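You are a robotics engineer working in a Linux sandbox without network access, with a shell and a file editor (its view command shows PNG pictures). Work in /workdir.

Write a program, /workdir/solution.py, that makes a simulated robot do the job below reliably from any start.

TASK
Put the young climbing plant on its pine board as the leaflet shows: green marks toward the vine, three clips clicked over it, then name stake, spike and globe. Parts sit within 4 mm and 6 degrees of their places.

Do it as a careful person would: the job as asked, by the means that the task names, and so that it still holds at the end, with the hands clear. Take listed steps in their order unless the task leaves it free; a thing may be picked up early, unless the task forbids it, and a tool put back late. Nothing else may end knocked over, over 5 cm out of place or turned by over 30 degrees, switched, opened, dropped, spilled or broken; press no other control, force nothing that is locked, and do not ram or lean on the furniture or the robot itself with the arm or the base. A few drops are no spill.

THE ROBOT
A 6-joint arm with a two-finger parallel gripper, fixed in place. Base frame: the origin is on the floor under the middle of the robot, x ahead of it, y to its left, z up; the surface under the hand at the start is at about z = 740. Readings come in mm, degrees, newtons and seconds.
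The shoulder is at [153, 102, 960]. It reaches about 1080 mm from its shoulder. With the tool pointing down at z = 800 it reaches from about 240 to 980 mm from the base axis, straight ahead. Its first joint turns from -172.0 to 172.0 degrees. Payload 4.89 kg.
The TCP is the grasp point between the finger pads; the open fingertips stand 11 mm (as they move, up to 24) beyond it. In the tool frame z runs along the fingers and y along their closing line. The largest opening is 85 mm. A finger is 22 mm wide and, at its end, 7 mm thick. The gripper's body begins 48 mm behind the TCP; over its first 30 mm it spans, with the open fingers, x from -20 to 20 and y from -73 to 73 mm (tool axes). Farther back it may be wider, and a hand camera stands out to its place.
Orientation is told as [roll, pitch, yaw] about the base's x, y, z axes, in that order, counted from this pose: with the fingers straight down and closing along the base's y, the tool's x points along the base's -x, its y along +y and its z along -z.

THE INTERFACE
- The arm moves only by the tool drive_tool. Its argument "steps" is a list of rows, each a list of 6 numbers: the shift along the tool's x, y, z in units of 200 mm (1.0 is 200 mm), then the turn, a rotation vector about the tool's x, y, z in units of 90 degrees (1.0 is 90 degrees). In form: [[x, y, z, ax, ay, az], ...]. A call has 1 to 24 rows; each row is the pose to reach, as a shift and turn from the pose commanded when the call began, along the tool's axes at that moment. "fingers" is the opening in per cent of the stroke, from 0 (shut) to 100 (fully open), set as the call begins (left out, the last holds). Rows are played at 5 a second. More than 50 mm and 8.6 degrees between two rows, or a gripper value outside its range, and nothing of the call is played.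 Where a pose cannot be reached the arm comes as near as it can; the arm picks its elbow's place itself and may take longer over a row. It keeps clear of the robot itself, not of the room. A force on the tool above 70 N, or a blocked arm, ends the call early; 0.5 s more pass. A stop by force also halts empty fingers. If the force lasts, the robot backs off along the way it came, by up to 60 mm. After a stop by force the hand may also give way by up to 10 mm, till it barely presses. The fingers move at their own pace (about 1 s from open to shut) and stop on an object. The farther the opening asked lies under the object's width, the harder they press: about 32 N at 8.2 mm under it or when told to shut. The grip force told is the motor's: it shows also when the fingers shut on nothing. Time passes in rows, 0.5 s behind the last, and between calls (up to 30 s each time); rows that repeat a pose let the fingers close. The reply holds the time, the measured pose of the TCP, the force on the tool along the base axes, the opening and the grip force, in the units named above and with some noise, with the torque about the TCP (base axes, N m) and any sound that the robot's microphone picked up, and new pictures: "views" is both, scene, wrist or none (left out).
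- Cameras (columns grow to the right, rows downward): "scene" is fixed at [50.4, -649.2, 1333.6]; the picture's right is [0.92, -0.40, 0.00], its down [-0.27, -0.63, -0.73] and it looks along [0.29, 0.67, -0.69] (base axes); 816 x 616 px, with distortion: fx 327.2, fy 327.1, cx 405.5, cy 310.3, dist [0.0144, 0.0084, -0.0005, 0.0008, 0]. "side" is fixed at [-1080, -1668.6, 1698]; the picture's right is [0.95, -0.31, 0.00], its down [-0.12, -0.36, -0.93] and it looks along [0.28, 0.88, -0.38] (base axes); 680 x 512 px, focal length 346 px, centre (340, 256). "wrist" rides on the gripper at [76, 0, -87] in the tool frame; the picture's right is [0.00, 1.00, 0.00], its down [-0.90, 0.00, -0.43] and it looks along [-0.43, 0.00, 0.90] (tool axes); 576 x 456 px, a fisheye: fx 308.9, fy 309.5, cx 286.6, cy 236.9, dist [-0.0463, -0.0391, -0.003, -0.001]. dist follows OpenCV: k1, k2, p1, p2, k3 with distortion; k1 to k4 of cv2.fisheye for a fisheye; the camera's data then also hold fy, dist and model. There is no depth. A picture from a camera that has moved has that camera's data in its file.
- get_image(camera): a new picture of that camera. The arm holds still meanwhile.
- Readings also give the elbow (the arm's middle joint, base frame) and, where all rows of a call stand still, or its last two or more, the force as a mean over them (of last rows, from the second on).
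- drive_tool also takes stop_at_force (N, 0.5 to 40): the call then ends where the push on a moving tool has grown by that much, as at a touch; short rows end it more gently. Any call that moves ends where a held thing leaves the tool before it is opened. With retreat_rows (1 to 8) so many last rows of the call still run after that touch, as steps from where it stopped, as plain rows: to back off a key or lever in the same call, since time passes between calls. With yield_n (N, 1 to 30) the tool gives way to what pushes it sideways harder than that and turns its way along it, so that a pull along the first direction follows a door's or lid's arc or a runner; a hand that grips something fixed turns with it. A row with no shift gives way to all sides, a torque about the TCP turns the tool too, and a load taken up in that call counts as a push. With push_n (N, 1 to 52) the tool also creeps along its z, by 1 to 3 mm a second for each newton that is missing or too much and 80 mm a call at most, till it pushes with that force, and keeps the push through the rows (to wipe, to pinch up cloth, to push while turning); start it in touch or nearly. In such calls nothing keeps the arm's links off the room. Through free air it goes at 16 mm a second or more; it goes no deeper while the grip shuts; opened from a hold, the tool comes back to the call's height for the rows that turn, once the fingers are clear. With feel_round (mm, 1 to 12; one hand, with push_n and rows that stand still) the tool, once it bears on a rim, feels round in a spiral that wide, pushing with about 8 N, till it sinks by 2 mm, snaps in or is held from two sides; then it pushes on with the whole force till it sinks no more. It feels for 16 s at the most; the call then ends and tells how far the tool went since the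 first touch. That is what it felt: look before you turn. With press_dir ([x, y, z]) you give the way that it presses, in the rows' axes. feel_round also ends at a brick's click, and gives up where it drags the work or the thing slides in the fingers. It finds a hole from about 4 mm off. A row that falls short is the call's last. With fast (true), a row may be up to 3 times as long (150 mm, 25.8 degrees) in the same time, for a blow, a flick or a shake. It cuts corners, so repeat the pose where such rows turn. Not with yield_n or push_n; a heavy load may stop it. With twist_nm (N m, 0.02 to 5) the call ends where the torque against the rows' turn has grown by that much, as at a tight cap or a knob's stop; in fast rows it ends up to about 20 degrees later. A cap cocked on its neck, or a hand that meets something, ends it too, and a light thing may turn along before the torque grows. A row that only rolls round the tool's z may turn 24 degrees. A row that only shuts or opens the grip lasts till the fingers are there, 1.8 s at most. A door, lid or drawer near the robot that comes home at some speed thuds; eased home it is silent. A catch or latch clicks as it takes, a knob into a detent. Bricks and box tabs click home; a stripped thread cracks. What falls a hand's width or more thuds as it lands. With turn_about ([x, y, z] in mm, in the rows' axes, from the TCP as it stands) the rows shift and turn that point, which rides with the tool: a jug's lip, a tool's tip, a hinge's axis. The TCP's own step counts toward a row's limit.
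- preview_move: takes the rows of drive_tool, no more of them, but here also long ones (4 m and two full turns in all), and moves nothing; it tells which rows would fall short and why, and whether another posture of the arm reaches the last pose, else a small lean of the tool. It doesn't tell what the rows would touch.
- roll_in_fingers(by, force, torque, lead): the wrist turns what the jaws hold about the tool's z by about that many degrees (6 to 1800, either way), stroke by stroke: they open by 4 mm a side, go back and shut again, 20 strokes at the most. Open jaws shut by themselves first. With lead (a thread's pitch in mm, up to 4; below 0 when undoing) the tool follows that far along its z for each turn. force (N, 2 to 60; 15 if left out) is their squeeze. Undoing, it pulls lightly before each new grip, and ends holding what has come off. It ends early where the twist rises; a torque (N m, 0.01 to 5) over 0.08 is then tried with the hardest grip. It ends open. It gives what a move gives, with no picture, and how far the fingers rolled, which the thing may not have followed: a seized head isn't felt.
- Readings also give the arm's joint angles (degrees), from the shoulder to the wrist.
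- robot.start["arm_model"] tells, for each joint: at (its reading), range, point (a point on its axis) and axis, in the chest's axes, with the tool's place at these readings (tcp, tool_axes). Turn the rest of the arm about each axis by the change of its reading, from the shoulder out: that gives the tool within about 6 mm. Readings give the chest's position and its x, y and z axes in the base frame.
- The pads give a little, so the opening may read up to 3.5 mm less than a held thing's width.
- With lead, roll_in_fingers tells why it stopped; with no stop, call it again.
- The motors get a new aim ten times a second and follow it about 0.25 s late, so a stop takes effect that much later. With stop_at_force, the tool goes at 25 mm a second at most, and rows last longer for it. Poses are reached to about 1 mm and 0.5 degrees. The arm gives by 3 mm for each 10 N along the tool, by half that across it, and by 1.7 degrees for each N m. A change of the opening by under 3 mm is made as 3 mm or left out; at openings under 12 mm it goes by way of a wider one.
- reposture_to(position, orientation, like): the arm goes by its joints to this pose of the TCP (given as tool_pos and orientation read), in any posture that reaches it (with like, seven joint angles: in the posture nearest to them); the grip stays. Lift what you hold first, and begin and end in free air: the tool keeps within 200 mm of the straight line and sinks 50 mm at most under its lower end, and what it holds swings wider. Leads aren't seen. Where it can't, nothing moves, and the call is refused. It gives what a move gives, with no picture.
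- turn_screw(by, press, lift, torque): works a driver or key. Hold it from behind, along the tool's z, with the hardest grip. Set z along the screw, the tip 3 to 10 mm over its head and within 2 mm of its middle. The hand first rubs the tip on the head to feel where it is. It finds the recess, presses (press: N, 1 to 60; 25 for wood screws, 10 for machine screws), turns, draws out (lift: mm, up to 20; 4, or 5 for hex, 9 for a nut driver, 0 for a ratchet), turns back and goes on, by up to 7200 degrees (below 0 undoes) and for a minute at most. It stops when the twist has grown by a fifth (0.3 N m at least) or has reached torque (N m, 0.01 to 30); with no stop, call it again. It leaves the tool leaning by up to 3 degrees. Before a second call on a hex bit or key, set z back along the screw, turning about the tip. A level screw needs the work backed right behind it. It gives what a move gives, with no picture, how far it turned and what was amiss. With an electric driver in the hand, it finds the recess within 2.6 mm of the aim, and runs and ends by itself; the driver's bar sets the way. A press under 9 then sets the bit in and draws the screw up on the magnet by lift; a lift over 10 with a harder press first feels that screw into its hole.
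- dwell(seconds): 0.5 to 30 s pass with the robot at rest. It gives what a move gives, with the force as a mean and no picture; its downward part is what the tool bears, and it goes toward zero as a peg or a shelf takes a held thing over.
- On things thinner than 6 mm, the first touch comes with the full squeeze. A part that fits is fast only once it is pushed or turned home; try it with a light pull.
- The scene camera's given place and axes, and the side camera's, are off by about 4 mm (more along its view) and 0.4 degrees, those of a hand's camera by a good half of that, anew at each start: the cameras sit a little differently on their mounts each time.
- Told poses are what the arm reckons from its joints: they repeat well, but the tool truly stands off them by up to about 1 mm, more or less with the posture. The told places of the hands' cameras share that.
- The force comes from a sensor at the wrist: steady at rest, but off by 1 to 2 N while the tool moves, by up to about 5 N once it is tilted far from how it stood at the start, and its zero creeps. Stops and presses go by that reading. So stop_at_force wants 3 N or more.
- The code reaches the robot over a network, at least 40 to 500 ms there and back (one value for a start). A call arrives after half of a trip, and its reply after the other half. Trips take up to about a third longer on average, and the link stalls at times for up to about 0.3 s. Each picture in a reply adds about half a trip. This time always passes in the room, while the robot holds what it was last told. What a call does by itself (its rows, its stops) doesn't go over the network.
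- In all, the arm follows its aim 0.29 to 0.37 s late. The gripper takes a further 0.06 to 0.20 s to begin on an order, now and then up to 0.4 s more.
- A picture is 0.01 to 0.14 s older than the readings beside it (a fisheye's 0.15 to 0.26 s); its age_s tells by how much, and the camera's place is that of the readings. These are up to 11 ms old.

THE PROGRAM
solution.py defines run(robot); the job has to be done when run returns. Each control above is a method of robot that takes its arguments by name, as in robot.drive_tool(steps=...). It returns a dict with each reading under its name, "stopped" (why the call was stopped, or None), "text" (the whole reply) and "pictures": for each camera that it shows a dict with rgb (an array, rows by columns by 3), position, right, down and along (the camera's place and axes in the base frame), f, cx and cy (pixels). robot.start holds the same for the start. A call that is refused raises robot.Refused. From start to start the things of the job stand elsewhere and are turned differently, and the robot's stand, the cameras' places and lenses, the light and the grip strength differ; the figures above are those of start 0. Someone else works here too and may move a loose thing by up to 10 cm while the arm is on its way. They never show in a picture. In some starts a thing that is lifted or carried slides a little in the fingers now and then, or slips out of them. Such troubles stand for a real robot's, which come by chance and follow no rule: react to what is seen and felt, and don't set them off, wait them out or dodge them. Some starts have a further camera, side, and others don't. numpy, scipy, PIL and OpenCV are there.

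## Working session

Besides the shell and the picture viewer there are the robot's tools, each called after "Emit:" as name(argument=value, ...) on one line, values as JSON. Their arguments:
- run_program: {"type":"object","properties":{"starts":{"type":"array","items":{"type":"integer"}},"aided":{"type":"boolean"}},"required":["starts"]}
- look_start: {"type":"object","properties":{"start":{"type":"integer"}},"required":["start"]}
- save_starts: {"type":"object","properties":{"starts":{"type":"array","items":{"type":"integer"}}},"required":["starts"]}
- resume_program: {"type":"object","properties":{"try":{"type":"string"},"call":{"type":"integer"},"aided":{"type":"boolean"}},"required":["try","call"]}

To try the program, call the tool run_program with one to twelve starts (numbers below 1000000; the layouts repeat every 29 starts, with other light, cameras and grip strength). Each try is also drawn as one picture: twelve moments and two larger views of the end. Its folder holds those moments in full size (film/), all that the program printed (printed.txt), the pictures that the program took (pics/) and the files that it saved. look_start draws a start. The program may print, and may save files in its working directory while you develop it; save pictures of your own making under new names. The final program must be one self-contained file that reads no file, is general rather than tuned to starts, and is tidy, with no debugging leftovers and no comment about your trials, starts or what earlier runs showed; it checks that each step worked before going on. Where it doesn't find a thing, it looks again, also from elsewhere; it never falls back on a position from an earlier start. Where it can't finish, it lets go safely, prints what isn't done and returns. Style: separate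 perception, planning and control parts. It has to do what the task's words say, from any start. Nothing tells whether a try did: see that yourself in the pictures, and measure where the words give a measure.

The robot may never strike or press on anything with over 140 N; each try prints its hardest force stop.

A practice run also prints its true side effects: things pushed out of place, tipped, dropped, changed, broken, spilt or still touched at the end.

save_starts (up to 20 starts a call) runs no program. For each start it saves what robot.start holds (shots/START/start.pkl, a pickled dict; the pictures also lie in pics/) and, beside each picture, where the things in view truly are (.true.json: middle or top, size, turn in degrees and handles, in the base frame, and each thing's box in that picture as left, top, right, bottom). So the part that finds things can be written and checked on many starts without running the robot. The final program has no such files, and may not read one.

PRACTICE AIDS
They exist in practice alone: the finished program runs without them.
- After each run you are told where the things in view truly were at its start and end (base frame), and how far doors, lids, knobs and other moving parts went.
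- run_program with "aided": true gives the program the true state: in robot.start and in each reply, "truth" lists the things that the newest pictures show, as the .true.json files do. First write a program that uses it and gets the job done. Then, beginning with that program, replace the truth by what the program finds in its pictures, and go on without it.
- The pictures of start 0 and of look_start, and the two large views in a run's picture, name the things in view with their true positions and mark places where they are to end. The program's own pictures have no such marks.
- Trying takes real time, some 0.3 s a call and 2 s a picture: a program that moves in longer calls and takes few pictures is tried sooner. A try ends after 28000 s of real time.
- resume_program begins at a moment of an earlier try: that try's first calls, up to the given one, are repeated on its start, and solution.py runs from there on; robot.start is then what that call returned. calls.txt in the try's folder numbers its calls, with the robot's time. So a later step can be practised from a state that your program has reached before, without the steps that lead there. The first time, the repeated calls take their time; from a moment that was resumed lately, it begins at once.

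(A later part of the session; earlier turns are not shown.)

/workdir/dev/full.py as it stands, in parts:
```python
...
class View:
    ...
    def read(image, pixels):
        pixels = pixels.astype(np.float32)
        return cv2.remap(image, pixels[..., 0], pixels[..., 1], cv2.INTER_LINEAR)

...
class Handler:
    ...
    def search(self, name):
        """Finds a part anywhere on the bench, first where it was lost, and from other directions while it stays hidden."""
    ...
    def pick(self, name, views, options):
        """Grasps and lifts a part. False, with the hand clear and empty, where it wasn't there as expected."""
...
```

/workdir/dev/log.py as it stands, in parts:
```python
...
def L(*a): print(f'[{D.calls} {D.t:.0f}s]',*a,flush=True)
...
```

```bash
cd /workdir; for s in 0 21 23 24; do echo "#### $s"; sed -n '/===== plant/,/===== stake/p' runs/058_start$s/printed.txt | grep -v -E "track (clip|spike|globe)" | cut -c1-170 | head -64; done
```

```text
#### 0
[111 238s] ===== plant cpu 47
[113 242s] track plant ok 0.88/126 e[1.1 0.6 0.3] y-0.7 t0/0 look_closely<locate
[113 242s] PICK plant 0 tilt 0 room 35
[114 245s]  move grip<travel<pick F [-0.4 -2.7 -1.1] w 24.4 g 0.1 p [513.6, -77.2, 932.6] 
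[116 249s] track plant ok 0.81/101 e[-0.9 -0.7  1.3] y-0.6 t0/0 pick<pick
[118 253s]  move line<pick<pick F [-0.8 -3.1 -1.5] w 24.4 g 0.0 p [580.2, -31.2, 830.6] 
[119 255s]  move grip<pick<pick F [-0.6 -3.3 -1.3] w 6.0 g 30.7 p [580.1, -31.3, 830.6] 
[120 258s] FORCED DROP plant [579.7 -30.7 905.3]
plant: forced
[122 272s]  move line<withdraw<get_clear_of_dropped F [-0.2  0.2  0.4] w 22.1 g 0.0 p [298.0, -24.0, 845.8] 
[123 273s]  move line<withdraw<get_clear_of_dropped F [-0.2  0.1  0.2] w 22.1 g 0.1 p [298.1, -24.0, 845.8] 
[126 282s] SCENE [([267.0, -93.0, 777.0], 88)]
[128 284s] SCENE [([267.0, -93.0, 777.0], 88)]
[128 284s] HANGS False
[143 309s] find plant NO 0.26/172  refind<search
[143 309s] FALLEN plant ok 0.8/143 0.80 e[-0.8  0.1  0.9] y-85.8 t89/89 up[0.92, 0.38, 0.02] refind<search
plant: the arm was held up
[146 335s] track pot ok 0.88/228 e[-0.7  0.5  2.3] y0.0 t0/0 look_closely<locate
[148 339s] track pot ok 0.86/239 e[-1.   0.7  1.9] y-0.0 t0/0 look_closely<locate
plant: the arm was held up
[151 346s] track pot ok 0.88/229 e[-0.8  0.6  1.4] y0.0 t0/0 look_closely<locate
[153 350s] track pot ok 0.86/236 e[-0.7  0.3  1.6] y0.0 t0/0 look_closely<locate
plant: the arm was held up
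[156 357s] track pot ok 0.87/228 e[-0.9  0.4  1.7] y0.1 t0/0 look_closely<locate
[158 361s] track pot ok 0.86/237 e[-1.   0.3  1.6] y0.0 t0/0 look_closely<locate
plant: the arm was held up
[159 364s] STEP FAILED plant
[160 367s] ===== stake cpu 71
#### 21
[91 216s] ===== plant cpu 35
[93 221s] track plant ok 0.84/126 e[-0.7 -0.2 -0.2] y-0.4 t0/0 look_closely<locate
[93 221s] PICK plant 0 tilt 0 room 34
[94 224s]  move grip<travel<pick F [1.5 0.6 1.1] w 24.0 g 0.0 p [635.3, 7.2, 931.3] 
[96 226s] track plant ok 0.78/102 e[-0.9 -1.1  0.4] y-0.7 t0/0 pick<pick
[100 233s]  move line<pick<pick F [1.7 2.  0.6] w 24.0 g 0.1 p [646.2, 87.7, 829.1] 
[101 236s]  move grip<pick<pick F [2.  2.3 0.7] w 6.0 g 30.1 p [646.2, 87.7, 829.2] 
[102 238s] FORCED DROP plant [646.5  87.3 904.3]
plant: forced
[104 253s]  move line<withdraw<get_clear_of_dropped F [0.6 0.5 0.4] w 22.0 g 0.0 p [444.9, -108.8, 845.6] 
[105 254s]  move line<withdraw<get_clear_of_dropped F [0.4 0.6 0.1] w 22.0 g 0.0 p [445.0, -108.8, 845.6] 
[108 262s] SCENE [([791.0, 278.0, 772.0], 89)]
[110 266s] SCENE [([791.0, 278.0, 772.0], 89)]
[110 266s] HANGS False
[124 289s] find plant NO 0.32/71  refind<search
[124 289s] FALLEN plant ok 0.89/149 0.91 e[ 0.4  1.6 -1.9] y-75.0 t89/89 up[-1.0, -0.08, 0.02] refind<search
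[126 311s] track plant ok 0.87/137 e[ 0.6  0.6 -2.5] y-78.5 t89/89 look_closely<locate
[132 320s] track plant ok 0.75/178 e[ 0.6  0.4 -1.5] y-70.9 t89/89 locate<take
[132 320s] PICK plant s1 tilt 0 room 60
[133 324s]  move grip<travel<pick F [ 0.1  0.1 -0.3] w 24.5 g 0.0 p [640.6, 306.7, 938.9] 
[135 328s] track plant ok 0.67/140 e[ 0.6  0.2 -1.4] y-69.3 t89/89 pick<pick
[139 336s]  move line<pick<pick F [-0.8 -0.5  0.2] w 24.5 g 0.0 p [729.7, 204.6, 772.5] 
[140 338s]  move grip<pick<pick F [-1.2 -0.4  0.1] w 6.0 g 30.0 p [729.6, 204.7, 772.5] 
[142 340s] weigh plant 0.72/81 e[ 1.  -0.5  1.4] y-56.8 t88/89 d [ 0.4  0.3  0.1  0.5 -1.   0.3] pick<pick
[146 355s] weigh plant 0.51/53 e[-2.9  1.6  1. ] y-2.1 t18/20 d [-15.9   8.8   8.5  13.9  11.7  11.4] insert<set_aside
[147 357s]  move line<settle<insert F [ 2.6  3.2 -3. ] w 6.0 g 30.2 p [640.0, 87.2, 868.8] stopped in row 4: the arm was blocked (forearm on something outside); the comma
plant: the arm was held up
[149 367s]  move travel<look_at<look_closely F [2.6 2.1 0.7] w 6.5 g 29.7 p [807.2, -260.9, 887.4] 
[151 368s] weigh plant 0.79/52 e[ 1.7  6.5 -5.1] y3.0 t32/29 d [-19.8   9.9   8.5  15.5  16.7  10.9] look_at<look_closely
[151 368s] track pot NO 0.68/19 e[ 4.8 12.7  0.8] y-4.2 t0/0 look_closely<locate
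[151 368s] find pot NO 0/0  locate<recover
[153 372s] weigh plant 0.8/52 e[ 3.2  6.4 -5.9] y5.1 t35/31 d [-19.8   9.9   8.5  15.5  16.7  10.9] look_at<look_round
[154 377s]  move travel<look_at<look_round F [-0.1 -0.3 -0.6] w 6.5 g 29.7 p [716.6, -71.3, 1215.6] 
[155 377s] weigh plant 0.78/52 e[-1.8 -0.6 -9.3] y-83.9 t91/88 d [-19.8   9.9   8.5  15.5  16.7  10.9] look_at<look_round
[158 386s] weigh plant 0.66/52 e[ 2.8 -8.  -4.6] y-1.3 t23/20 d [-19.8   9.9   8.5  15.5  16.7  10.9] look_at<look_round
[158 386s] track pot NO 0/0 e[ 4.8 12.7  0.8] y-4.2 t0/0 locate<recover
[158 386s] find pot NO 0.59/8  refind<locate
[159 398s]  move travel<look_at<survey F [-0.1  0.3 -0.8] w 6.5 g 29.5 p [563.6, 80.1, 1140.0] 
[160 398s] weigh plant 0.79/52 e[-0.5 -1.1 -8.7] y81.7 t88/85 d [-19.8   9.9   8.5  15.5  16.7  10.9] look_at<survey
[162 402s] weigh plant 0.78/52 e[ -0.1  -0.9 -12.4] y87.3 t90/85 d [-19.9   9.7   8.8  15.6  17.9  11.2] look_at<survey
[164 406s] weigh plant 0.76/52 e[  0.9   1.3 -12.9] y49.2 t78/73 d [-19.9   9.7   8.8  15.6  17.9  11.2] look_at<survey
[166 408s] weigh plant 0.75/52 e[  4.    1.5 -11.7] y29.6 t66/61 d [-19.9   9.7   8.8  15.6  17.9  11.2] look_at<survey
[166 408s] find pot ok 0.7/217 e[-2.6  0.4  0.5] y2.7 t0/0 refind<search
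[168 422s] weigh plant 0.82/52 e[ 5.6  5.5 -6.2] y2.9 t32/29 d [-19.9   9.9   8.6  15.4  17.1  10.9] look_at<look_closely
[168 422s] track pot NO 0/0 e[-2.6  0.4  0.5] y2.7 t0/0 look_closely<locate
[168 422s] find pot NO 0/0  locate<recover
[170 425s] weigh plant 0.78/53 e[ 4.1  6.8 -5.9] y5.0 t35/31 d [-19.8   9.8   8.5  15.2  17.   10.8] look_at<look_round
[171 445s]  move travel<look_at<look_round F [ 0.1 -0.3 -0.3] w 6.5 g 29.9 p [709.8, -81.7, 1214.9] 
[172 445s] weigh plant 0.8/52 e[ -1.8   0.5 -10.5] y-82.6 t92/87 d [-19.7   9.4   8.6  15.1  17.3  11.1] look_at<look_round
[173 452s]  move travel<look_at<look_round F [-1.6  0.3 -3.8] w 6.0 g 29.7 p [772.2, 56.0, 873.4] 
[174 452s] weigh plant 0.74/56 e[ 3.2 -9.8 -4.5] y-1.3 t23/20 d [-19.7   9.4   8.6  15.1  17.3  11.1] look_at<look_round
[174 452s] track pot NO 0.83/18 e[-2.6  0.4  0.5] y2.7 t0/0 locate<recover
[174 452s] find pot NO 0/0  refind<locate
[175 460s]  move travel<look_at<survey F [ 0.2  0.  -0.7] w 6.5 g 29.8 p [563.6, 80.7, 1140.0] 
[176 460s] weigh plant 0.78/52 e[ -0.9  -0.5 -11.3] y84.2 t89/84 d [-19.7   9.4   8.6  15.1  17.3  11.1] look_at<survey
[178 463s] weigh plant 0.78/52 e[ -1.4  -0.7 -10.9] y84.6 t89/85 d [-19.7   9.4   8.6  15.1  17.3  11.1] look_at<survey
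[180 466s] weigh plant 0.75/52 e[ -0.5  -0.5 -10.5] y84.5 t89/85 d [-19.7   9.4   8.6  15.1  17.3  11.1] look_at<survey
[182 469s] weigh plant 0.8/52 e[  2.9   1.  -10.8] y29.2 t66/61 d [-19.7   9.4   8.6  15.1  17.3  11.1] look_at<survey
[182 469s] find pot ok 0.65/215 e[-2.5  0.4  0.6] y2.0 t0/0 refind<search
[184 483s] weigh plant 0.8/52 e[ 0.1  7.7 -5.2] y3.2 t32/29 d [-19.8   9.7   8.5  15.2  17.   10.9] look_at<look_closely
[184 483s] track pot NO 0.45/20 e[-2.5  0.4  0.6] y2.0 t0/0 look_closely<locate
[184 483s] find pot NO 0/0  locate<recover
[186 486s] weigh plant 0.8/52 e[ 3.7  5.9 -6.5] y5.1 t35/31 d [-19.8   9.7   8.5  15.2  17.   10.9] look_at<look_round
[187 496s]  move travel<look_at<look_round F [-0.8  0.   0.2] w 6.5 g 30.0 p [762.7, -143.0, 1128.3] 
#### 23
[93 205s] ===== plant cpu 46
[95 209s] track plant ok 0.83/125 e[ 0.5  0.1 -0.1] y0.8 t0/0 look_closely<locate
[95 209s] PICK plant 0 tilt 0 room 34
[96 212s]  move grip<travel<pick F [ 0.  -0.1 -1.1] w 23.5 g 0.1 p [540.4, 99.2, 930.9] 
[98 214s] track plant ok 0.84/103 e[ 0.3 -0.3 -0.5] y0.1 t0/0 pick<pick
[100 218s]  move line<pick<pick F [-0.9 -0.2 -2.2] w 23.5 g 0.1 p [550.4, 182.2, 828.5] 
[101 220s]  move grip<pick<pick F [-0.8 -0.4 -2.2] w 5.9 g 29.0 p [550.4, 182.2, 828.5] 
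[102 223s] FORCED DROP plant [550.7 182.1 903.4]
plant: forced
[104 237s]  move line<withdraw<get_clear_of_dropped F [-0.3  0.3 -0.2] w 21.9 g 0.1 p [352.2, -16.8, 845.1] 
[105 238s]  move line<withdraw<get_clear_of_dropped F [-0.4  0.4  0.1] w 21.9 g 0.1 p [352.2, -16.7, 845.0] 
[108 246s] SCENE [([405.0, 102.0, 762.0], 107)]
[110 249s] SCENE [([405.0, 102.0, 762.0], 107)]
[110 249s] HANGS False
[125 272s] find plant NO 0.19/89  refind<search
[125 272s] FALLEN plant ok 0.8/144 0.77 e[-1.6 -2.6 -5.9] y29.9 t106/107 up[0.94, 0.17, -0.28] refind<search
[127 295s] track plant ok 0.77/180 e[ 0.6  2.2 -6.1] y27.3 t108/107 look_closely<locate
[133 304s] track plant ok 0.63/180 e[ 0.1 -1.  -3.2] y25.4 t107/107 locate<take
[133 304s] find plant NO 0.57/30  refind<locate
[133 304s] FALLEN plant NO 0.64/180  refind<locate
[133 304s] PICK plant s12 tilt 0 room 21
[134 323s]  move grip<travel<pick F [-0.1  1.   0.6] w 24.3 g 0.0 p [390.2, 251.5, 969.5] 
[137 331s] track plant NO 0.64/189 e[ 0.1 -1.  -3.2] y25.4 t107/107 pick<pick
[137 331s] PICK FAILED
[141 346s] track plant ok 0.75/178 e[ 0.7  2.  -7.5] y26.3 t108/107 look_closely<locate
[147 354s] track plant ok 0.6/180 e[ 0.1 -0.9 -3.2] y26.2 t107/107 locate<take
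[147 354s] find plant NO 0.48/30  refind<locate
[147 354s] FALLEN plant NO 0.61/180  refind<locate
[147 354s] PICK plant s12 tilt 0 room 22
[148 370s]  move grip<travel<pick F [-0.3  0.7  0.8] w 24.0 g 0.0 p [390.9, 252.8, 972.4] 
[151 378s] track plant NO 0.65/186 e[ 0.1 -0.9 -3.2] y26.2 t107/107 pick<pick
[151 378s] PICK FAILED
[155 393s] track plant ok 0.76/179 e[ 0.1  2.2 -7.1] y25.9 t108/107 look_closely<locate
[161 402s] track plant ok 0.64/180 e[ 0. -1. -3.] y25.5 t107/107 locate<take
[161 402s] find plant NO 0.57/31  refind<locate
[161 402s] FALLEN plant NO 0.65/180  refind<locate
[161 402s] PICK plant s12 tilt 0 room 21
[162 423s]  move grip<travel<pick F [0.  0.7 0.4] w 23.5 g 0.0 p [391.7, 252.2, 972.3] 
[165 430s] track plant NO 0.66/186 e[ 0. -1. -3.] y25.5 t107/107 pick<pick
[165 430s] PICK FAILED
[169 445s] track plant ok 0.75/179 e[ 0.3  0.  -3.5] y27.5 t107/107 look_closely<locate
[175 454s] track plant ok 0.6/181 e[ 0.3 -1.1 -3.4] y24.0 t107/107 locate<take
[175 454s] find plant NO 0.4/31  refind<locate
[175 454s] FALLEN plant NO 0.6/181  refind<locate
[175 454s] PICK plant s12 tilt 0 room 19
[176 470s]  move grip<travel<pick F [-0.1  0.6  0.5] w 23.5 g 0.2 p [390.8, 253.0, 972.1] 
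[177 476s]  move travel<pick<pick F [-1.1 -0.3 -2.9] w 23.5 g 0.1 p [340.2, 11.7, 803.7] 
[179 476s] track plant NO 0.58/187 e[ 0.3 -1.1 -3.4] y24.0 t107/107 pick<pick
[179 476s] PICK FAILED
[183 491s] track plant ok 0.75/176 e[ 0.3  0.1 -3.5] y27.6 t107/107 look_closely<locate
[189 500s] track plant ok 0.64/180 e[ 0.1 -0.9 -3.1] y26.3 t107/107 locate<take
[189 500s] find plant NO 0.42/30  refind<locate
[189 500s] FALLEN plant NO 0.63/180  refind<locate
[189 500s] PICK plant s12 tilt 0 room 22
[190 520s]  move grip<travel<pick F [-0.1  1.   0.7] w 24.0 g 0.0 p [391.0, 252.7, 971.8] 
[193 528s] track plant NO 0.58/189 e[ 0.1 -0.9 -3.1] y26.3 t107/107 pick<pick
[193 528s] PICK FAILED
[197 543s] track plant ok 0.73/179 e[ 0.8  2.  -6.5] y27.2 t108/107 look_closely<locate
[203 552s] track plant ok 0.6/180 e[ 0.1 -1.  -3. ] y27.0 t107/107 locate<take
[203 552s] find plant NO 0.5/30  refind<locate
[203 552s] FALLEN plant NO 0.61/180  refind<locate
[203 552s] PICK plant s12 tilt 0 room 23
[204 573s]  move grip<travel<pick F [-0.1  0.6  0.4] w 24.0 g 0.0 p [391.5, 253.0, 972.5] 
[207 581s] track plant NO 0.64/184 e[ 0.1 -1.  -3. ] y27.0 t107/107 pick<pick
#### 24
[69 166s] ===== plant cpu 42
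[71 170s] track plant ok 0.8/127 e[-0.5  1.7 -0.2] y-1.3 t0/0 look_closely<locate
[71 170s] PICK plant 0 tilt 0 room 29
[72 173s]  move grip<travel<pick F [-0.1 -1.4  0.2] w 24.1 g 0.1 p [492.0, 52.9, 932.1] 
[74 176s] track plant ok 0.79/101 e[-0.8 -0.1  0.8] y-1.3 t0/0 pick<pick
[78 182s]  move line<pick<pick F [-1.5 -3.1  0.7] w 24.1 g 0.1 p [505.7, 129.6, 829.6] 
[79 184s]  move grip<pick<pick F [-1.2 -3.2  0.7] w 6.1 g 22.8 p [505.7, 129.6, 829.6] 
[80 187s] FORCED DROP plant [505.6 129.3 904.8]
plant: forced
[82 201s]  move line<withdraw<get_clear_of_dropped F [ 0.4 -0.4 -0.1] w 22.1 g 0.0 p [308.8, -72.2, 844.7] 
[83 202s]  move line<withdraw<get_clear_of_dropped F [ 0.6 -0.5  0. ] w 22.1 g 0.1 p [308.9, -72.3, 844.7] 
[86 211s] SCENE [([445.0, 60.0, 901.0], 36)]
[88 214s] SCENE [([445.0, 60.0, 901.0], 36)]
[88 214s] HANGS False
[102 236s] find plant NO 0.33/159  refind<search
[102 236s] FALLEN plant ok 0.9/145 0.75 e[-3.3  2.2  0.9] y-4.8 t37/36 up[0.58, 0.14, 0.8] refind<search
[105 272s] track plant ok 0.83/129 e[0.1 0.7 0.8] y-6.1 t36/36 look_closely<locate
[111 284s] track plant ok 0.86/159 e[-2.4  0.4 -0.5] y-7.9 t37/36 locate<take
[111 284s] find plant NO 0.29/149  refind<locate
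[111 284s] FALLEN plant NO 0.87/159  refind<locate
[111 284s] PICK plant s9 tilt 0 room 60
[112 299s]  move grip<travel<pick F [-0.5 -1.5  0.2] w 24.1 g 0.1 p [402.7, 217.7, 1005.2] 
[114 302s] track plant ok 0.55/155 e[-2.2 -0.  -0.7] y-8.0 t37/36 pick<pick
[118 309s]  move line<pick<pick F [-0.7 -0.3 -0.2] w 24.1 g 0.0 p [481.2, 94.0, 898.8] 
[119 311s]  move grip<pick<pick F [-2.2  0.1  0.5] w 6.5 g 22.8 p [480.9, 94.3, 898.8] 
[121 314s] weigh plant 0.69/111 e[-1.1 -1.8 -1.9] y-3.8 t38/37 d [ 1.6 -3.4 -1.4 -1.2 -1.   1.1] pick<pick
[123 317s] weigh plant 0.73/109 e[-3.2 -2.3  0.6] y2.1 t0/1 d [ 2.  -3.1 -1.  -0.9 -1.1  1.7] insert<set_aside
[127 322s] weigh plant 0.7/111 e[-3.  -0.9  0.9] y1.4 t1/1 d [ 3.6 -2.9 -0.8 -1.  -1.6  0.9] insert<set_aside
[131 328s]  move line<insert<set_aside F [ 1.7 -0.9  0.2] w 6.1 g 22.6 p [548.2, 124.1, 907.3] 
[132 330s]  move line<insert<set_aside F [ 1.7 -1.2  1. ] w 6.1 g 22.3 p [548.4, 124.1, 886.7] stopped in row 7: the force on the tool changed by as much as was aske
[133 332s]  move grip<release<insert F [ 1.3 -1.1  0.5] w 18.0 g 0.0 p [548.4, 124.1, 886.7] 
[138 348s] track plant ok 0.76/127 e[-0.1  2.1 -0. ] y-1.3 t0/0 look_closely<locate
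[138 348s] PICK plant 0 tilt 0 room 34
[139 350s]  move grip<travel<pick F [-1.  -1.5 -0.4] w 23.5 g 0.0 p [439.1, 78.8, 932.6] 
[141 355s] track plant ok 0.78/101 e[-1.3  1.3  0.3] y-1.4 t0/0 pick<pick
[145 361s]  move line<pick<pick F [-2.5 -2.8  0.1] w 24.1 g 0.0 p [505.5, 123.0, 829.2] 
[146 363s]  move grip<pick<pick F [-2.3 -2.8  0.2] w 6.1 g 22.9 p [505.5, 123.0, 829.2] 
[148 366s] weigh plant 0.79/88 e[-1.7  0.6  0.1] y0.2 t1/0 d [ 3.6  0.4 -0.2  0.2 -0.9 -0.3] pick<pick
[151 378s] weigh plant 0.77/88 e[ 1.6 -0.7  1.2] y-0.1 t0/1 d [ 3.6  0.4 -0.2  0.2 -0.9 -0.3] insert<seat
[151 378s] track pot ok 0.96/117 e[-1.3  1.3  1. ] y0.2 t0/0 sight_seat<insert
[155 383s] weigh plant 0.73/90 e[ 1.7 -2.2  1.3] y0.3 t1/1 d [ 4.   0.2 -0.5 -0.  -1.5  0.2] insert<seat
[155 383s] track pot ok 0.95/193 e[-1.1  1.5  1. ] y0.2 t0/0 sight_seat<insert
[159 390s]  move line<insert<seat F [ 1.7 -1.3 -0.6] w 6.1 g 22.9 p [713.4, -47.5, 907.2] 
[160 392s]  move line<insert<seat F [ 1.1 -1.4  0.8] w 6.1 g 22.9 p [713.1, -46.8, 892.3] stopped in row 6: the force on the tool changed by as much as was aske
[161 394s]  move grip<release<insert F [ 0.6 -1.4  0.8] w 20.1 g 0.0 p [713.1, -46.8, 892.4] 
[163 396s] track pot ok 0.86/194 e[-0.9  1.6  1. ] y0.3 t0/0 sits<seat
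[163 396s] track plant ok 0.67/91 e[2.5 2.8 1. ] y2.5 t1/0 sits<seat
[163 396s] SITS plant True [1.3 1.5]
[163 396s] ===== stake cpu 96
```

```bash
cd /workdir; sed -n '120,160p' runs/058_start0/calls.txt | cut -c1-200; grep -n "blocked" runs/058_start*/printed.txt | cut -c1-420; ls runs/058_start0/ runs/058_start0/film
```

```text
120 257.5 s drive_tool
121 259.3 s drive_tool
122 271.7 s drive_tool
123 272.8 s drive_tool
124 277.0 s drive_tool
125 281.5 s drive_tool
126 281.6 s get_image
127 284.3 s drive_tool
128 284.5 s get_image
129 286.2 s drive_tool
130 286.3 s get_image
131 288.5 s drive_tool
132 288.7 s get_image
133 290.9 s drive_tool
134 291.1 s get_image
135 293.2 s drive_tool
136 293.4 s get_image
137 296.6 s drive_tool
138 296.8 s get_image
139 301.1 s drive_tool
140 301.3 s get_image
141 307.1 s drive_tool
142 308.6 s drive_tool
143 308.7 s get_image
144 330.7 s drive_tool
145 334.9 s drive_tool
146 335.1 s get_image
147 339.1 s drive_tool
148 339.2 s get_image
149 342.2 s drive_tool
150 346.0 s drive_tool
151 346.2 s get_image
152 350.2 s drive_tool
153 350.3 s get_image
154 353.4 s drive_tool
155 357.2 s drive_tool
156 357.3 s get_image
157 361.2 s drive_tool
158 361.4 s get_image
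159 364.5 s drive_tool
160 367.4 s drive_tool
runs/058_start21/printed.txt:89:[147 357s]  move line<settle<insert F [ 2.6  3.2 -3. ] w 6.0 g 30.2 p [640.0, 87.2, 868.8] stopped in row 4: the arm was blocked (forearm on something outside); the commanded pose is now the measured one
runs/058_start0/:
calls.txt
film
film.png
meta.pkl
pics
printed.txt
solution.py

runs/058_start0/film:
00_0s.png
01_46s.png
02_73s.png
03_99s.png
04_129s.png
05_167s.png
06_201s.png
07_272s.png
08_331s.png
09_417s.png
10_517s.png
11_608s.png
```

View /workdir/runs/058_start0/film.png

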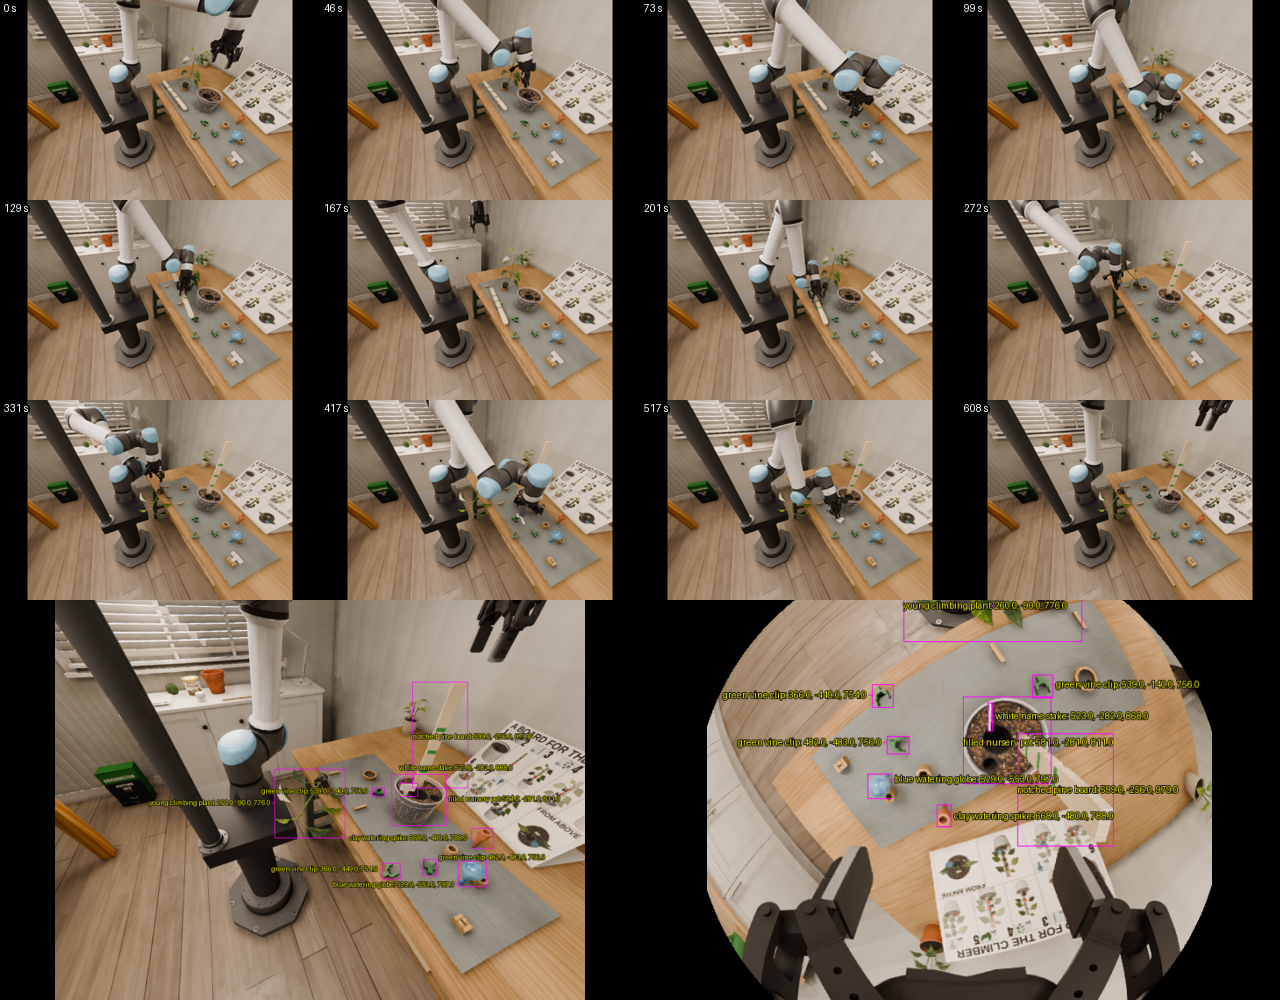

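```bash
cd /workdir; for d in runs/03[1-9]_* runs/040_* runs/05[2-4]_* runs/05[78]_*; do [ -f $d/printed.txt ] || continue; echo "$(basename $d) $(grep -c '=====' $d/printed.txt) : $(grep -E 'slipped out' $d/printed.txt | tr '\n' ';')"; done; grep -h -B1 -A1 "left the tool" runs/0[345]*/printed.txt | cut -c1-200 | head -70
```

```text
031_start0 8 : 
032_start0 3 : 
033_start14 10 : 
033_start21 11 : 
034_start1 5 : board: it slipped out of the fingers;plant: it slipped out of the fingers;
034_start2 11 : 
034_start3 8 : clip 2: it slipped out of the fingers;
034_start5 8 : 
035_start1 0 : 
036_start1 0 : 
037_start1 1 : plant: it slipped out of the fingers;
038_start3 1 : 
039_start3 1 : 
040_start2 11 : 
040_start4 6 : 
040_start5 11 : 
040_start6 11 : 
040_start7 5 : plant: it slipped out of the fingers;
040_start8 11 : 
052_start1 7 : 
052_start10 10 : spike: it slipped out of the fingers;
052_start11 11 : 
052_start12 11 : 
052_start3 11 : spike: it slipped out of the fingers;
052_start4 11 : 
052_start7 11 : board: it slipped out of the fingers;
052_start9 11 : 
053_start13 11 : 
053_start14 11 : 
053_start15 11 : 
053_start16 11 : 
053_start17 11 : 
053_start18 11 : 
053_start19 11 : 
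053_start20 11 : 
054_start21 11 : 
054_start22 11 : 
054_start23 11 : 
054_start24 11 : stake: it slipped out of the fingers;
057_start25 11 : 
057_start26 11 : board: it slipped out of the fingers;board: it slipped out of the fingers;board: it slipped out of the fingers;spike: it slipped out of the fingers;
057_start27 11 : 
057_start28 11 : clip 3: it slipped out of the fingers;
058_start0 6 : 
058_start10 4 : 
058_start2 4 : 
058_start21 6 : 
058_start23 6 : 
058_start24 6 : 
[39 107s]  move grip<pick<pick F [ 2.8 -1.8  0.1] w 30.8 g 39.5 p [494.6, 110.1, 776.2] 
[40 109s]  move line<pick<pick F [ 2.5 -2.8 -1. ] w 0.0 g 20.1 p [494.7, 109.8, 835.6] stopped in row 7: the held thing left the tool; the commanded pose is now the measured one
board: it slipped out of the fingers
--
[80 189s]  move grip<pick<pick F [-0.8 -1.  -0.3] w 5.9 g 38.8 p [558.3, 255.6, 829.6] 
[81 191s]  move line<pick<pick F [-0.5 -1.4 -0.1] w 0.0 g 32.1 p [558.7, 255.6, 892.1] stopped in row 7: the held thing left the tool; the commanded pose is now the measured one
plant: it slipped out of the fingers
--
[181 380s] weigh clip 2 ok 0.68/46 e[-0.4 -0.7 -0. ] y-0.3 t90/90 d [ 0.2 -0.  -0.4  0.2 -0.1 -0. ] pick<pick
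[183 390s]  move travel<seat<fit_clip F [-1.6  1.9  0.5] w 0.0 g 25.0 p [546.6, -127.1, 961.0] stopped in row 7: the held thing left the tool; the commanded pose is now the measured one heard: thud
clip 2: it slipped out of the fingers
--
[78 186s]  move grip<pick<pick F [-0.7 -1.4  0.1] w 5.9 g 38.7 p [558.6, 255.2, 829.7] 
[79 188s]  move line<pick<pick F [-1.4 -0.9 -0.7] w 0.0 g 31.6 p [558.5, 255.8, 904.1] stopped in row 9: the held thing left the tool; the commanded pose is now the measured one
plant: it slipped out of the fingers
--
[160 356s]  move grip<click<fit_clip F [ 1.9 -0.4 -2.1] w 42.9 g 1.3 p [740.9, 35.3, 932.5] 
[161 358s]  move grip<click<fit_clip F [ 1.3 -1.8 -2. ] w 37.1 g 0.2 p [741.7, 35.4, 932.7] stopped in row 3: the held thing left the tool; the commanded pose is now the measured one
[162 360s]  move grip<click<fit_clip F [ 1.2 -1.8 -1.9] w 62.3 g 0.0 p [741.7, 35.5, 932.8] 
--
[204 455s]  move grip<click<fit_clip F [ 1.2  0.4 -1.9] w 42.9 g 2.2 p [749.8, 16.0, 931.7] 
[205 456s]  move grip<click<fit_clip F [ 1.  -2.3 -1.6] w 40.3 g 0.1 p [750.0, 15.0, 931.9] stopped in row 4: the held thing left the tool; the commanded pose is now the measured one
[206 458s]  move grip<click<fit_clip F [ 0.9 -2.5 -1.4] w 62.1 g 0.1 p [750.1, 15.2, 931.8] 
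--
[215 475s]  move grip<click<fit_clip F [ 1.6  0.3 -1.2] w 44.1 g 2.7 p [752.2, 8.4, 931.4] 
[216 476s]  move grip<click<fit_clip F [ 0.8 -1.4 -1. ] w 41.2 g 0.6 p [752.3, 7.8, 931.6] stopped in row 3: the held thing left the tool; the commanded pose is now the measured one
[217 478s]  move grip<click<fit_clip F [ 1.2 -1.7 -1.5] w 38.9 g 0.1 p [752.3, 7.8, 931.5] stopped in row 4: the held thing left the tool; the commanded pose is now the measured one
[218 480s]  move grip<click<fit_clip F [ 1.1 -1.7 -1.6] w 62.9 g 0.0 p [752.3, 7.7, 931.6] 
--
[292 648s]  move grip<click<fit_clip F [ 0.5 -0.4 -0.3] w 40.3 g 2.2 p [754.9, -24.6, 930.9] 
[293 650s]  move grip<click<fit_clip F [ 0.1 -2.3 -0.9] w 40.0 g 1.0 p [754.5, -24.7, 931.0] stopped in row 4: the held thing left the tool; the commanded pose is now the measured one
[294 652s]  move grip<click<fit_clip F [ 0.3 -2.7 -0.9] w 62.1 g 0.0 p [754.4, -24.6, 931.0] 
--
[117 247s]  move grip<pick<pick F [ 1.6  0.9 -0.6] w 6.1 g 28.5 p [726.0, 129.3, 828.1] 
[118 249s]  move line<pick<pick F [ 1.8  0.  -1.6] w 0.0 g 24.4 p [725.9, 129.1, 893.8] stopped in row 8: the held thing left the tool; the commanded pose is now the measured one
plant: it slipped out of the fingers
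--
[314 709s]  move travel<put_down<set_aside F [ 0.6 -1.4 -0.2] w 45.6 g 7.4 p [692.1, 264.0, 1000.7] 
[315 711s]  move rise<stand_clear F [ 0.6 -1.1 -2.1] w 44.9 g 4.0 p [683.5, 255.2, 1060.6] stopped in row 5: the held thing left the tool; the commanded pose is now the measured one
[316 716s]  move rise<stand_clear F [ 0.8 -0.7 -0.1] w 43.3 g 0.1 p [455.4, 173.3, 1255.8]  heard: thud
--
[403 792s]  move grip<pick<pick F [-1.1 -0.7  0.9] w 28.5 g 11.9 p [924.7, -131.8, 831.1] 
[404 793s]  move line<pick<pick F [-1.3 -0.3  0.8] w 23.7 g 0.1 p [925.0, -131.3, 879.5] stopped in row 5: the held thing left the tool; the commanded pose is now the measured one
spike: it slipped out of the fingers
--
[416 729s] weigh spike ok 0.97/181 e[-0.3 -0.7 -1.3] y0.0 t2/1 d [ 1.3  0.3 -0.5  0.2 -1.4  0.2] pick<pick
[417 731s]  move travel<seat F [-0.8 -0.5 -1.1] w 23.7 g 0.0 p [767.1, -248.6, 956.7] stopped in row 5: the held thing left the tool; the commanded pose is now the measured one heard: thud
spike: it slipped out of the fingers
--
[76 149s]  move grip<pick<pick F [-0.9  0.8  0.5] w 31.0 g 30.1 p [578.7, 68.9, 774.8] 
[77 151s]  move line<pick<pick F [-0.9  0.7 -0.6] w 0.0 g 24.7 p [578.2, 68.7, 820.0] stopped in row 5: the held thing left the tool; the commanded pose is now the measured one
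board: it slipped out of the fingers
--
[599 1056s]  move line<pick<pick F [-1.1  0.9  3.6] w 54.3 g 0.3 p [629.0, -113.6, 769.2] 
[600 1058s]  move grip<pick<pick F [-0.6  0.4  1.1] w 38.9 g 0.3 p [629.9, -114.8, 773.8] stopped in row 3: the held thing left the tool; the commanded pose is now the measured one
[601 1059s]  move grip<pick<pick F [0.  0.4 0.1] w 54.8 g 0.0 p [630.0, -115.2, 772.9] 
--
[376 700s] shut 43 44.0 3.8 750.1587268917375 [-0.3, 0.0, 5.2]
[377 701s]  move line<trial F [-0.3  0.2  0. ] w 42.9 g 0.0 p [624.9, -122.9, 779.4] stopped in row 4: the held thing left the tool; the commanded pose is now the measured one
[378 701s] lifted 42.9 0.0 [([652.0, -111.0, 750.0], 90)]
--
[394 725s] shut 43 44.3 3.1 750.103289571881 [0.0, 0.1, 4.0]
[395 726s]  move line<trial F [-0.2  0.1  0.1] w 43.2 g 0.0 p [624.0, -118.9, 779.1] stopped in row 4: the held thing left the tool; the commanded pose is now the measured one
[396 726s] lifted 43.2 0.0 [([651.0, -108.0, 750.0], 90)]
--
[431 791s] pushed 748.9924088798002 [-0.3, 0.8, 3.1]
[432 792s]  move trial F [ 0.2 -0.3  1.7] w 11.9 g 0.0 p [649.8, -108.8, 775.3] stopped in row 4: the held thing left the tool; the commanded pose is now the measured one
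[432 792s] shut 9 11.9 0.0 751.0005434808293 [0.2, -0.3, 1.7]
--
[452 830s] shut 8 9.2 6.2 750.1105227019762 [0.0, -2.2, 10.6]
```

```bash
cd /workdir; sed -n '/===== board/,/===== plant/p' runs/057_start26/printed.txt | grep -v -E "track (clip|spike|globe)" | cut -c1-180; grep -B3 -A3 "slipped" runs/057_start28/printed.txt | cut -c1-180;  grep -B3 -A2 "spike: it slipped" runs/057_start26/printed.txt | cut -c1-180
```

```text
[48 113s] ===== board cpu 35
[51 124s] track board ok 0.97/254 e[-1.5 -0.6 -1.7] y0.0 t-0/0 look_closely<locate
[51 124s] PICK board 0 tilt 0 room 34
[52 127s]  move grip<travel<pick F [ 0.8 -0.5  0.6] w 50.5 g 0.0 p [375.3, 36.3, 912.4] 
[54 131s] track board ok 0.88/174 e[-0.9 -1.2 -2.2] y0.1 t0/0 pick<pick
[58 137s]  move line<pick<pick F [ 1.1 -1.5 -0.5] w 50.5 g 0.0 p [415.9, 21.3, 775.5] 
[59 139s]  move grip<pick<pick F [ 0.6 -1.1 -0.4] w 31.3 g 23.8 p [416.0, 21.4, 775.7] 
[60 140s]  move line<pick<pick F [ 1.1 -2.3 -0.7] w 0.0 g 19.3 p [415.3, 21.3, 835.3] stopped in row 7: the held thing left the tool; the commanded pose is now the measured one
board: it slipped out of the fingers
[61 153s]  move line<withdraw<get_clear_of_dropped F [ 0.  -0.7 -0.1] w 0.0 g 19.8 p [435.8, 303.1, 799.4] 
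[62 154s]  move line<withdraw<get_clear_of_dropped F [ 0.1 -0.5  0. ] w 0.0 g 19.1 p [435.8, 303.0, 799.4] 
[77 178s] find board ok 0.92/208 e[-2.2 -1.4 -2.5] y-0.3 t-0/0 refind<search
[79 185s] track board ok 0.96/254 e[-1.  -0.6 -1.7] y-0.3 t-0/0 look_closely<locate
[79 185s] PICK board 0 tilt 0 room 35
[80 188s]  move grip<travel<pick F [ 0.1  0.2 -0.1] w 50.5 g 0.0 p [373.2, 36.2, 912.2] 
[82 192s] track board ok 0.9/169 e[-0.5 -1.1 -1.9] y-0.2 t-0/0 pick<pick
[86 198s]  move line<pick<pick F [ 0.7 -1.7 -1.1] w 50.5 g 0.1 p [412.9, 20.2, 775.1] 
[87 200s]  move grip<pick<pick F [ 0.7 -0.9 -0.6] w 31.3 g 23.9 p [413.0, 20.3, 775.4] 
[89 202s] weigh board 0.96/122 e[-0.2 -1.4 -1.5] y0.7 t-2/2 d [-6.4 -0.6 -0.6 -0.4  2.3 -1.4] pick<pick
[90 208s]  move travel<seat F [0.4 0.  0.1] w 0.0 g 19.2 p [427.4, 18.9, 878.9] stopped in row 7: the held thing left the tool; the commanded pose is now the measured one
board: it slipped out of the fingers
[91 216s]  move line<withdraw<get_clear_of_dropped F [ 0.  -0.6  0. ] w 0.0 g 19.7 p [476.8, 210.5, 859.8] 
[93 222s]  move travel<look_at<survey F [0.3 0.  0. ] w 85.3 g 0.1 p [450.7, 131.2, 1236.5] 
[106 240s] find board ok 0.91/213 e[-1.7 -1.7 -3.1] y-0.1 t-0/0 refind<search
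[108 249s] track board ok 0.97/239 e[-0.2 -1.  -1.6] y-0.1 t-0/0 look_closely<locate
[108 249s] PICK board 0 tilt 0 room 29
[109 251s]  move grip<travel<pick F [-0.1  0.4 -0.1] w 50.5 g 0.0 p [374.5, 41.7, 911.9] 
[111 255s] track board ok 0.94/168 e[-0.2 -1.4 -1.4] y-0.0 t-0/0 pick<pick
[115 261s]  move line<pick<pick F [ 0.2 -0.8 -0.5] w 50.5 g 0.1 p [409.9, 25.1, 775.0] 
[116 263s]  move grip<pick<pick F [ 0.1 -0.9 -0.2] w 30.7 g 23.8 p [409.9, 25.2, 775.2] 
[117 265s]  move line<pick<pick F [ 1.3 -1.6 -1.3] w 0.0 g 8.2 p [409.1, 25.5, 820.4] stopped in row 6: the held thing left the tool; the commanded pose is now the measured one
board: it slipped out of the fingers
[118 277s]  move line<withdraw<get_clear_of_dropped F [ 0.9 -0.8 -0.3] w 0.0 g 19.2 p [475.1, 300.5, 799.4] 
[119 278s]  move line<withdraw<get_clear_of_dropped F [ 0.9 -1.   0.1] w 0.0 g 19.5 p [475.1, 300.3, 799.5] 
[134 301s] find board ok 0.89/206 e[-2.4 -1.6 -2.4] y-0.5 t2/2 refind<search
[134 301s] FALLEN board NO 0.9/206  refind<search
[134 301s] find board NO 0.89/206  refind<search
[134 301s] FALLEN board NO 0.91/206  refind<search
[136 335s] track board ok 0.97/231 e[-0.6 -1.  -1.1] y-0.5 t2/2 look_closely<locate
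[142 344s] track board ok 0.96/244 e[-0.3 -0.8 -2.3] y-0.4 t2/2 locate<take
[142 344s] PICK board 8 tilt 0 room 19
[143 348s]  move grip<travel<pick F [ 1.2 -1.3  0. ] w 50.5 g 0.1 p [325.5, 172.2, 949.6] 
[145 353s] track board ok 0.78/219 e[-0.1 -1.  -2.4] y-0.4 t2/2 pick<pick
[148 359s]  move line<pick<pick F [ 0.8 -1.4 -0.1] w 50.5 g 0.1 p [419.4, 106.2, 774.5] 
[149 361s]  move grip<pick<pick F [ 0.8 -1.4  0.2] w 29.9 g 24.1 p [419.4, 106.3, 774.6] 
[151 364s] weigh board 0.95/159 e[-0.2 -1.2 -0.8] y-0.3 t2/3 d [-3.5  0.6 -0.1  0.1  0.3 -0.5] pick<pick
[153 370s] weigh board 0.96/159 e[ 0.2  0.6 -0.8] y0.2 t90/90 d [-3.5  0.6 -0.1  0.1  0.3 -0.5] insert<seat
[153 370s] track pot ok 1.0/21 e[ 1.  -1.   0.5] y0.7 t0/0 sight_seat<insert
[157 374s] weigh board 0.97/159 e[ 0.1  0.6 -1.8] y0.4 t90/91 d [-3.5  0.6 -0.1  0.1  0.3 -0.5] insert<seat
[157 374s] track pot ok 1.0/38 e[ 0.5 -1.   0.5] y1.0 t0/0 sight_seat<insert
[161 379s]  move line<insert<seat F [ 1.2  0.8 -0.8] w 29.9 g 24.0 p [589.4, -181.9, 1111.1] 
[162 384s]  move line<insert<seat F [1.2 0.1 0.9] w 29.9 g 23.6 p [589.6, -181.3, 1040.4] stopped in row 20: the force on the tool changed by as much as was ask
[163 386s]  move grip<release<insert F [1.4 0.3 0.6] w 49.9 g 0.1 p [589.6, -181.3, 1040.5] 
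[165 388s] track pot ok 0.92/165 e[ 1.  -0.5  0.5] y0.6 t0/0 sits<seat
[165 388s] track board ok 0.9/175 e[-0.1 -0.5 -0.8] y0.5 t90/90 sits<seat
[165 388s] SITS board True [1.3 0.2]
[165 388s] ===== plant cpu 97
[277 595s]  move line<pick<pick F [ 0.7 -0.8  0.4] w 52.8 g 0.0 p [796.3, -144.8, 774.3] 
[278 597s]  move grip<pick<pick F [ 1.3 -0.9  1. ] w 40.9 g 25.8 p [796.3, -144.8, 774.5] 
[280 600s] weigh clip 3 0.91/306 e[ 0.3 -0.3 -1.2] y-0.1 t89/90 d [ 0.   0.3 -0.   0.7  0.2  0.3] pick<pick
clip 3: it slipped out of the fingers
[282 608s]  move grip<get_clear_of_dropped<recover F [ 0.7 -1.1  0.2] w 33.6 g 25.8 p [621.6, 93.5, 826.9] 
[295 634s] track spike ok 1.0/51 e[-1.7  1.1 -0. ] y0.0 t0/0 follow<look_at
[297 639s] find clip 3 ok 0.98/161 e[-0.7  0.4 -1.2] y-0.3 t90/90 refind<search
[589 1255s]  move line<pick<pick F [-0.2 -0.3  0.6] w 48.4 g 0.0 p [693.0, -364.3, 780.0] 
[590 1257s]  move grip<pick<pick F [-0.2 -0.2  1. ] w 29.9 g 20.6 p [693.1, -364.2, 780.0] 
[591 1259s]  move line<pick<pick F [-0.5 -0.5  1.7] w 24.1 g 0.0 p [693.1, -364.2, 823.5] stopped in row 5: the held thing left the tool; the commanded pose is now the measured one
spike: it slipped out of the fingers
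[592 1260s]  move grip<get_clear_of_dropped<recover F [-0.1 -0.3  1.3] w 38.0 g 0.1 p [693.2, -364.3, 823.4] 
[608 1292s] find spike ok 0.93/67 e[ 0.3 -0.5 -0. ] y0.0 t79/79 refind<search
```

```bash
cd /workdir; python3 - <<'E'
import glob,re
for d in sorted(glob.glob('runs/03[1-4]_*')+glob.glob('runs/040_*')+glob.glob('runs/05[23478]_*')):
    try: L=open(d+'/printed.txt').read().splitlines()
    except: continue
    out=[]
    for i,l in enumerate(L):
        m=re.search(r'PICK (board|plant) (\w+)',l)
        if m:
            w=None; dd=''; end=''
            for l2 in L[i+1:i+16]:
                if 'PICK' in l2: break
                a=re.search(r'grip<pick<pick.* w ([\d.]+) g ([\d.]+) p \[.*, ([\d.]+)\]',l2)
                if a and not w: w=a.groups()
                a=re.search(r'weigh %s.* d \[([^\]]*)\] (pick|insert)'%m.group(1),l2)
                if a: dd=' '.join(a.group(1).split()[i] for i in (0,2,4))
                if 'slipped' in l2: end='SLIP'; break
                if 'FORCED' in l2: end='forced'; break
            out.append(f'{m.group(1)[0]}{m.group(2)} w{w and w[0]} g{w and w[1]} [{dd}] {end}')
    print(d[5:],' | '.join(out[:5]))
E
```

```text
031_start0 b0 w29.9 g32.4 [-0.7 -1.1 0.2]  | p0 w6.0 g30.5 [2.3 -0.5 -0.9] 
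032_start0 
033_start14 b0 w30.4 g41.1 [0.3 -0.9 -0.3]  | p0 w6.1 g39.6 [-1.1 -0.3 -0.4] 
033_start21 b0 w30.0 g30.7 [-0.7 -0.2 0.2]  | p0 w6.0 g29.8 [0.9 -0.7 -1.4] 
034_start1 b0 w30.8 g39.5 [] SLIP | b0 w30.8 g39.7 [0.5 -1.7 0.1]  | p0 w5.9 g38.8 [] SLIP
034_start2 b0 w30.4 g34.9 [-1.2 -0.6 0.5]  | p0 w6.0 g34.3 [1.5 -1. -1.] 
034_start3 b0 w30.7 g32.7 [-4.4 -0.3 1.6]  | p0 w5.9 g31.2 [0.5 -1. -0.5] 
034_start5 b0 w31.3 g44.0 [0.2 -1.1 0.2]  | p0 w6.1 g42.1 [-4.2 0.3 0.3] 
040_start2 b0 w30.7 g35.8 [-1.9 -1. 0.4]  | p0 w6.0 g34.9 [1.4 -0.5 -0.9] 
040_start4 b0 w30.7 g28.6 [-0.6 -1.2 0.3]  | p0 w6.1 g27.6 [-3.4 -2.1 1.7] 
040_start5 b0 w30.7 g43.6 [-1.4 -0.4 0.6]  | p0 w6.1 g42.8 [-1.5 -1.1 -0.3] 
040_start6 b0 w30.8 g43.7 [-8.2 -0.6 3.2]  | p0 w6.0 g42.5 [0.6 0.7 -0.9] 
040_start7 b0 w31.0 g29.5 [-10.7 -0.3 3.7]  | p0 w6.1 g28.5 [] SLIP
040_start8 b0 w31.2 g26.1 [-3.5 -3.4 1.4]  | p0 w6.0 g25.1 [1.1 0.4 -0.7] 
052_start1 b0 w30.8 g39.5 [1.2 -0.5 -0.2]  | p0 w5.9 g38.8 [1.3 0. -1.] 
052_start10 b0 w31.2 g25.6 [-1.4 -2.9 0.5]  | p0 w6.1 g25.1 [-0.5 -2.9 -0.] 
052_start11 b0 w30.8 g27.6 [-3. -2.6 1.1]  | p0 w5.9 g26.7 [2.3 0.3 -1.7] 
052_start12 b0 w30.9 g39.4 [-1.8 -0.1 0.8]  | p0 w6.0 g37.0 [5.5 -0.9 -6.5] 
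052_start3 b0 w30.7 g32.4 [-0.9 -0.9 0.3]  | p0 w5.9 g31.4 [1.2 0.1 -0.7] 
052_start4 b0 w30.7 g28.9 [-1.8 -0.3 0.6]  | p0 w6.1 g27.6 [0.1 -0.6 -0.1] 
052_start7 b0 w31.0 g30.1 [] SLIP | b0 w31.0 g30.0 [-1.8 -0.6 0.4]  | p0 w6.1 g29.1 [12.8 -9.7 -7.2] 
052_start9 b1 w30.9 g39.6 [-1.3 0.5 0.4]  | p0 w6.1 g37.5 [-0.6 0.9 -0.5] 
053_start13 b0 w30.4 g26.3 [1.4 -0.3 -0.3]  | p0 w5.9 g25.6 [1.3 -0.7 -1.2] 
053_start14 b0 w30.7 g41.1 [-2.4 -0.8 0.8]  | p0 w6.1 g39.5 [1.6 -0. -1.] 
053_start15 b0 w30.7 g25.2 [-1. -1.1 0.3]  | p1 w6.1 g23.6 [1.4 0.2 -0.8] 
053_start16 b0 w30.8 g29.7 [-1.4 -0.7 0.4]  | p0 w5.9 g28.7 [0.8 0.2 -0.7] 
053_start17 b8 w30.1 g40.5 [0.5 -0.3 -0.2]  | p0 w6.1 g39.1 [2.1 -0.7 -1.5] 
053_start18 b0 w30.8 g29.4 [0.5 -1.9 0.1]  | p0 w6.0 g28.6 [1.8 -0.8 -0.9] 
053_start19 b0 w30.9 g39.2 [0.1 -0.5 0.2]  | p0 w6.1 g37.4 [-0. 0. -0.] 
053_start20 b0 w30.5 g37.5 [-0.3 0.4 0.3]  | p0 w5.9 g36.2 [2.5 -0.4 -1.4] 
054_start21 b0 w30.5 g31.0 [0.4 -1. -0.1]  | p0 w6.0 g29.1 [1.5 -0.2 -1.] 
054_start22 b0 w30.4 g35.1 [0.2 -0.5 0.1]  | p0 w6.0 g34.2 [0.6 -0.1 -0.1] 
054_start23 b0 w31.3 g29.5 [1. -1.3 -0.3]  | p0 w5.9 g28.4 [2.2 -0.2 -1.7] 
054_start24 b0 w29.9 g23.3 [1.2 -3.6 -0.1]  | p0 w6.1 g23.5 [2. -0.2 -1.2] 
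057_start25 b0 w31.2 g40.7 [-1.1 -2.4 0.5]  | p0 w6.1 g39.2 [-1. -1.3 -1.2] 
057_start26 b0 w31.3 g23.8 [] SLIP | b0 w31.3 g23.9 [-6.4 -0.6 2.3] SLIP | b0 w30.7 g23.8 [] SLIP | b8 w29.9 g24.1 [-3.5 -0.1 0.3]  | p0 w6.1 g22.6 [1.4 -0.5 -0.6] 
057_start27 b0 w31.2 g23.9 [-0.2 -2.2 0.3]  | p0 w6.0 g22.9 [0.9 -0.6 -0.4] 
057_start28 b0 w30.4 g26.2 [-1. -5.6 0.6]  | p0 w5.9 g25.1 [1.6 0. -1.3] 
058_start0 b0 w30.4 g31.7 [-1.3 0.3 0.4] forced | b0 w29.9 g31.5 [1.3 0. -0.2]  | p0 w6.0 g30.7 [] forced
058_start10 b0 w30.4 g25.7 [-0.7 -1.8 -0.2] forced | b33 wNone gNone [] 
058_start2 b0 w30.7 g35.3 [0.3 -0.7 0.2] forced
058_start21 b0 w30.0 g30.6 [-0.3 -1.5 0.3] forced | p0 w6.0 g30.1 [] forced | ps1 w6.0 g30.0 [-15.9 8.5 11.7] 
058_start23 b0 w31.3 g30.0 [] forced | b0 w31.3 g29.6 [0.2 -3.2 -0.]  | p0 w5.9 g29.0 [] forced | ps12 wNone gNone []  | ps12 wNone gNone [] 
058_start24 b0 w29.9 g23.3 [1. -3.8 -0.2] forced | p0 w6.1 g22.8 [] forced | ps9 w6.5 g22.8 [3.6 -0.8 -1.6]  | p0 w6.1 g22.9 [4. -0.5 -1.5] 
```

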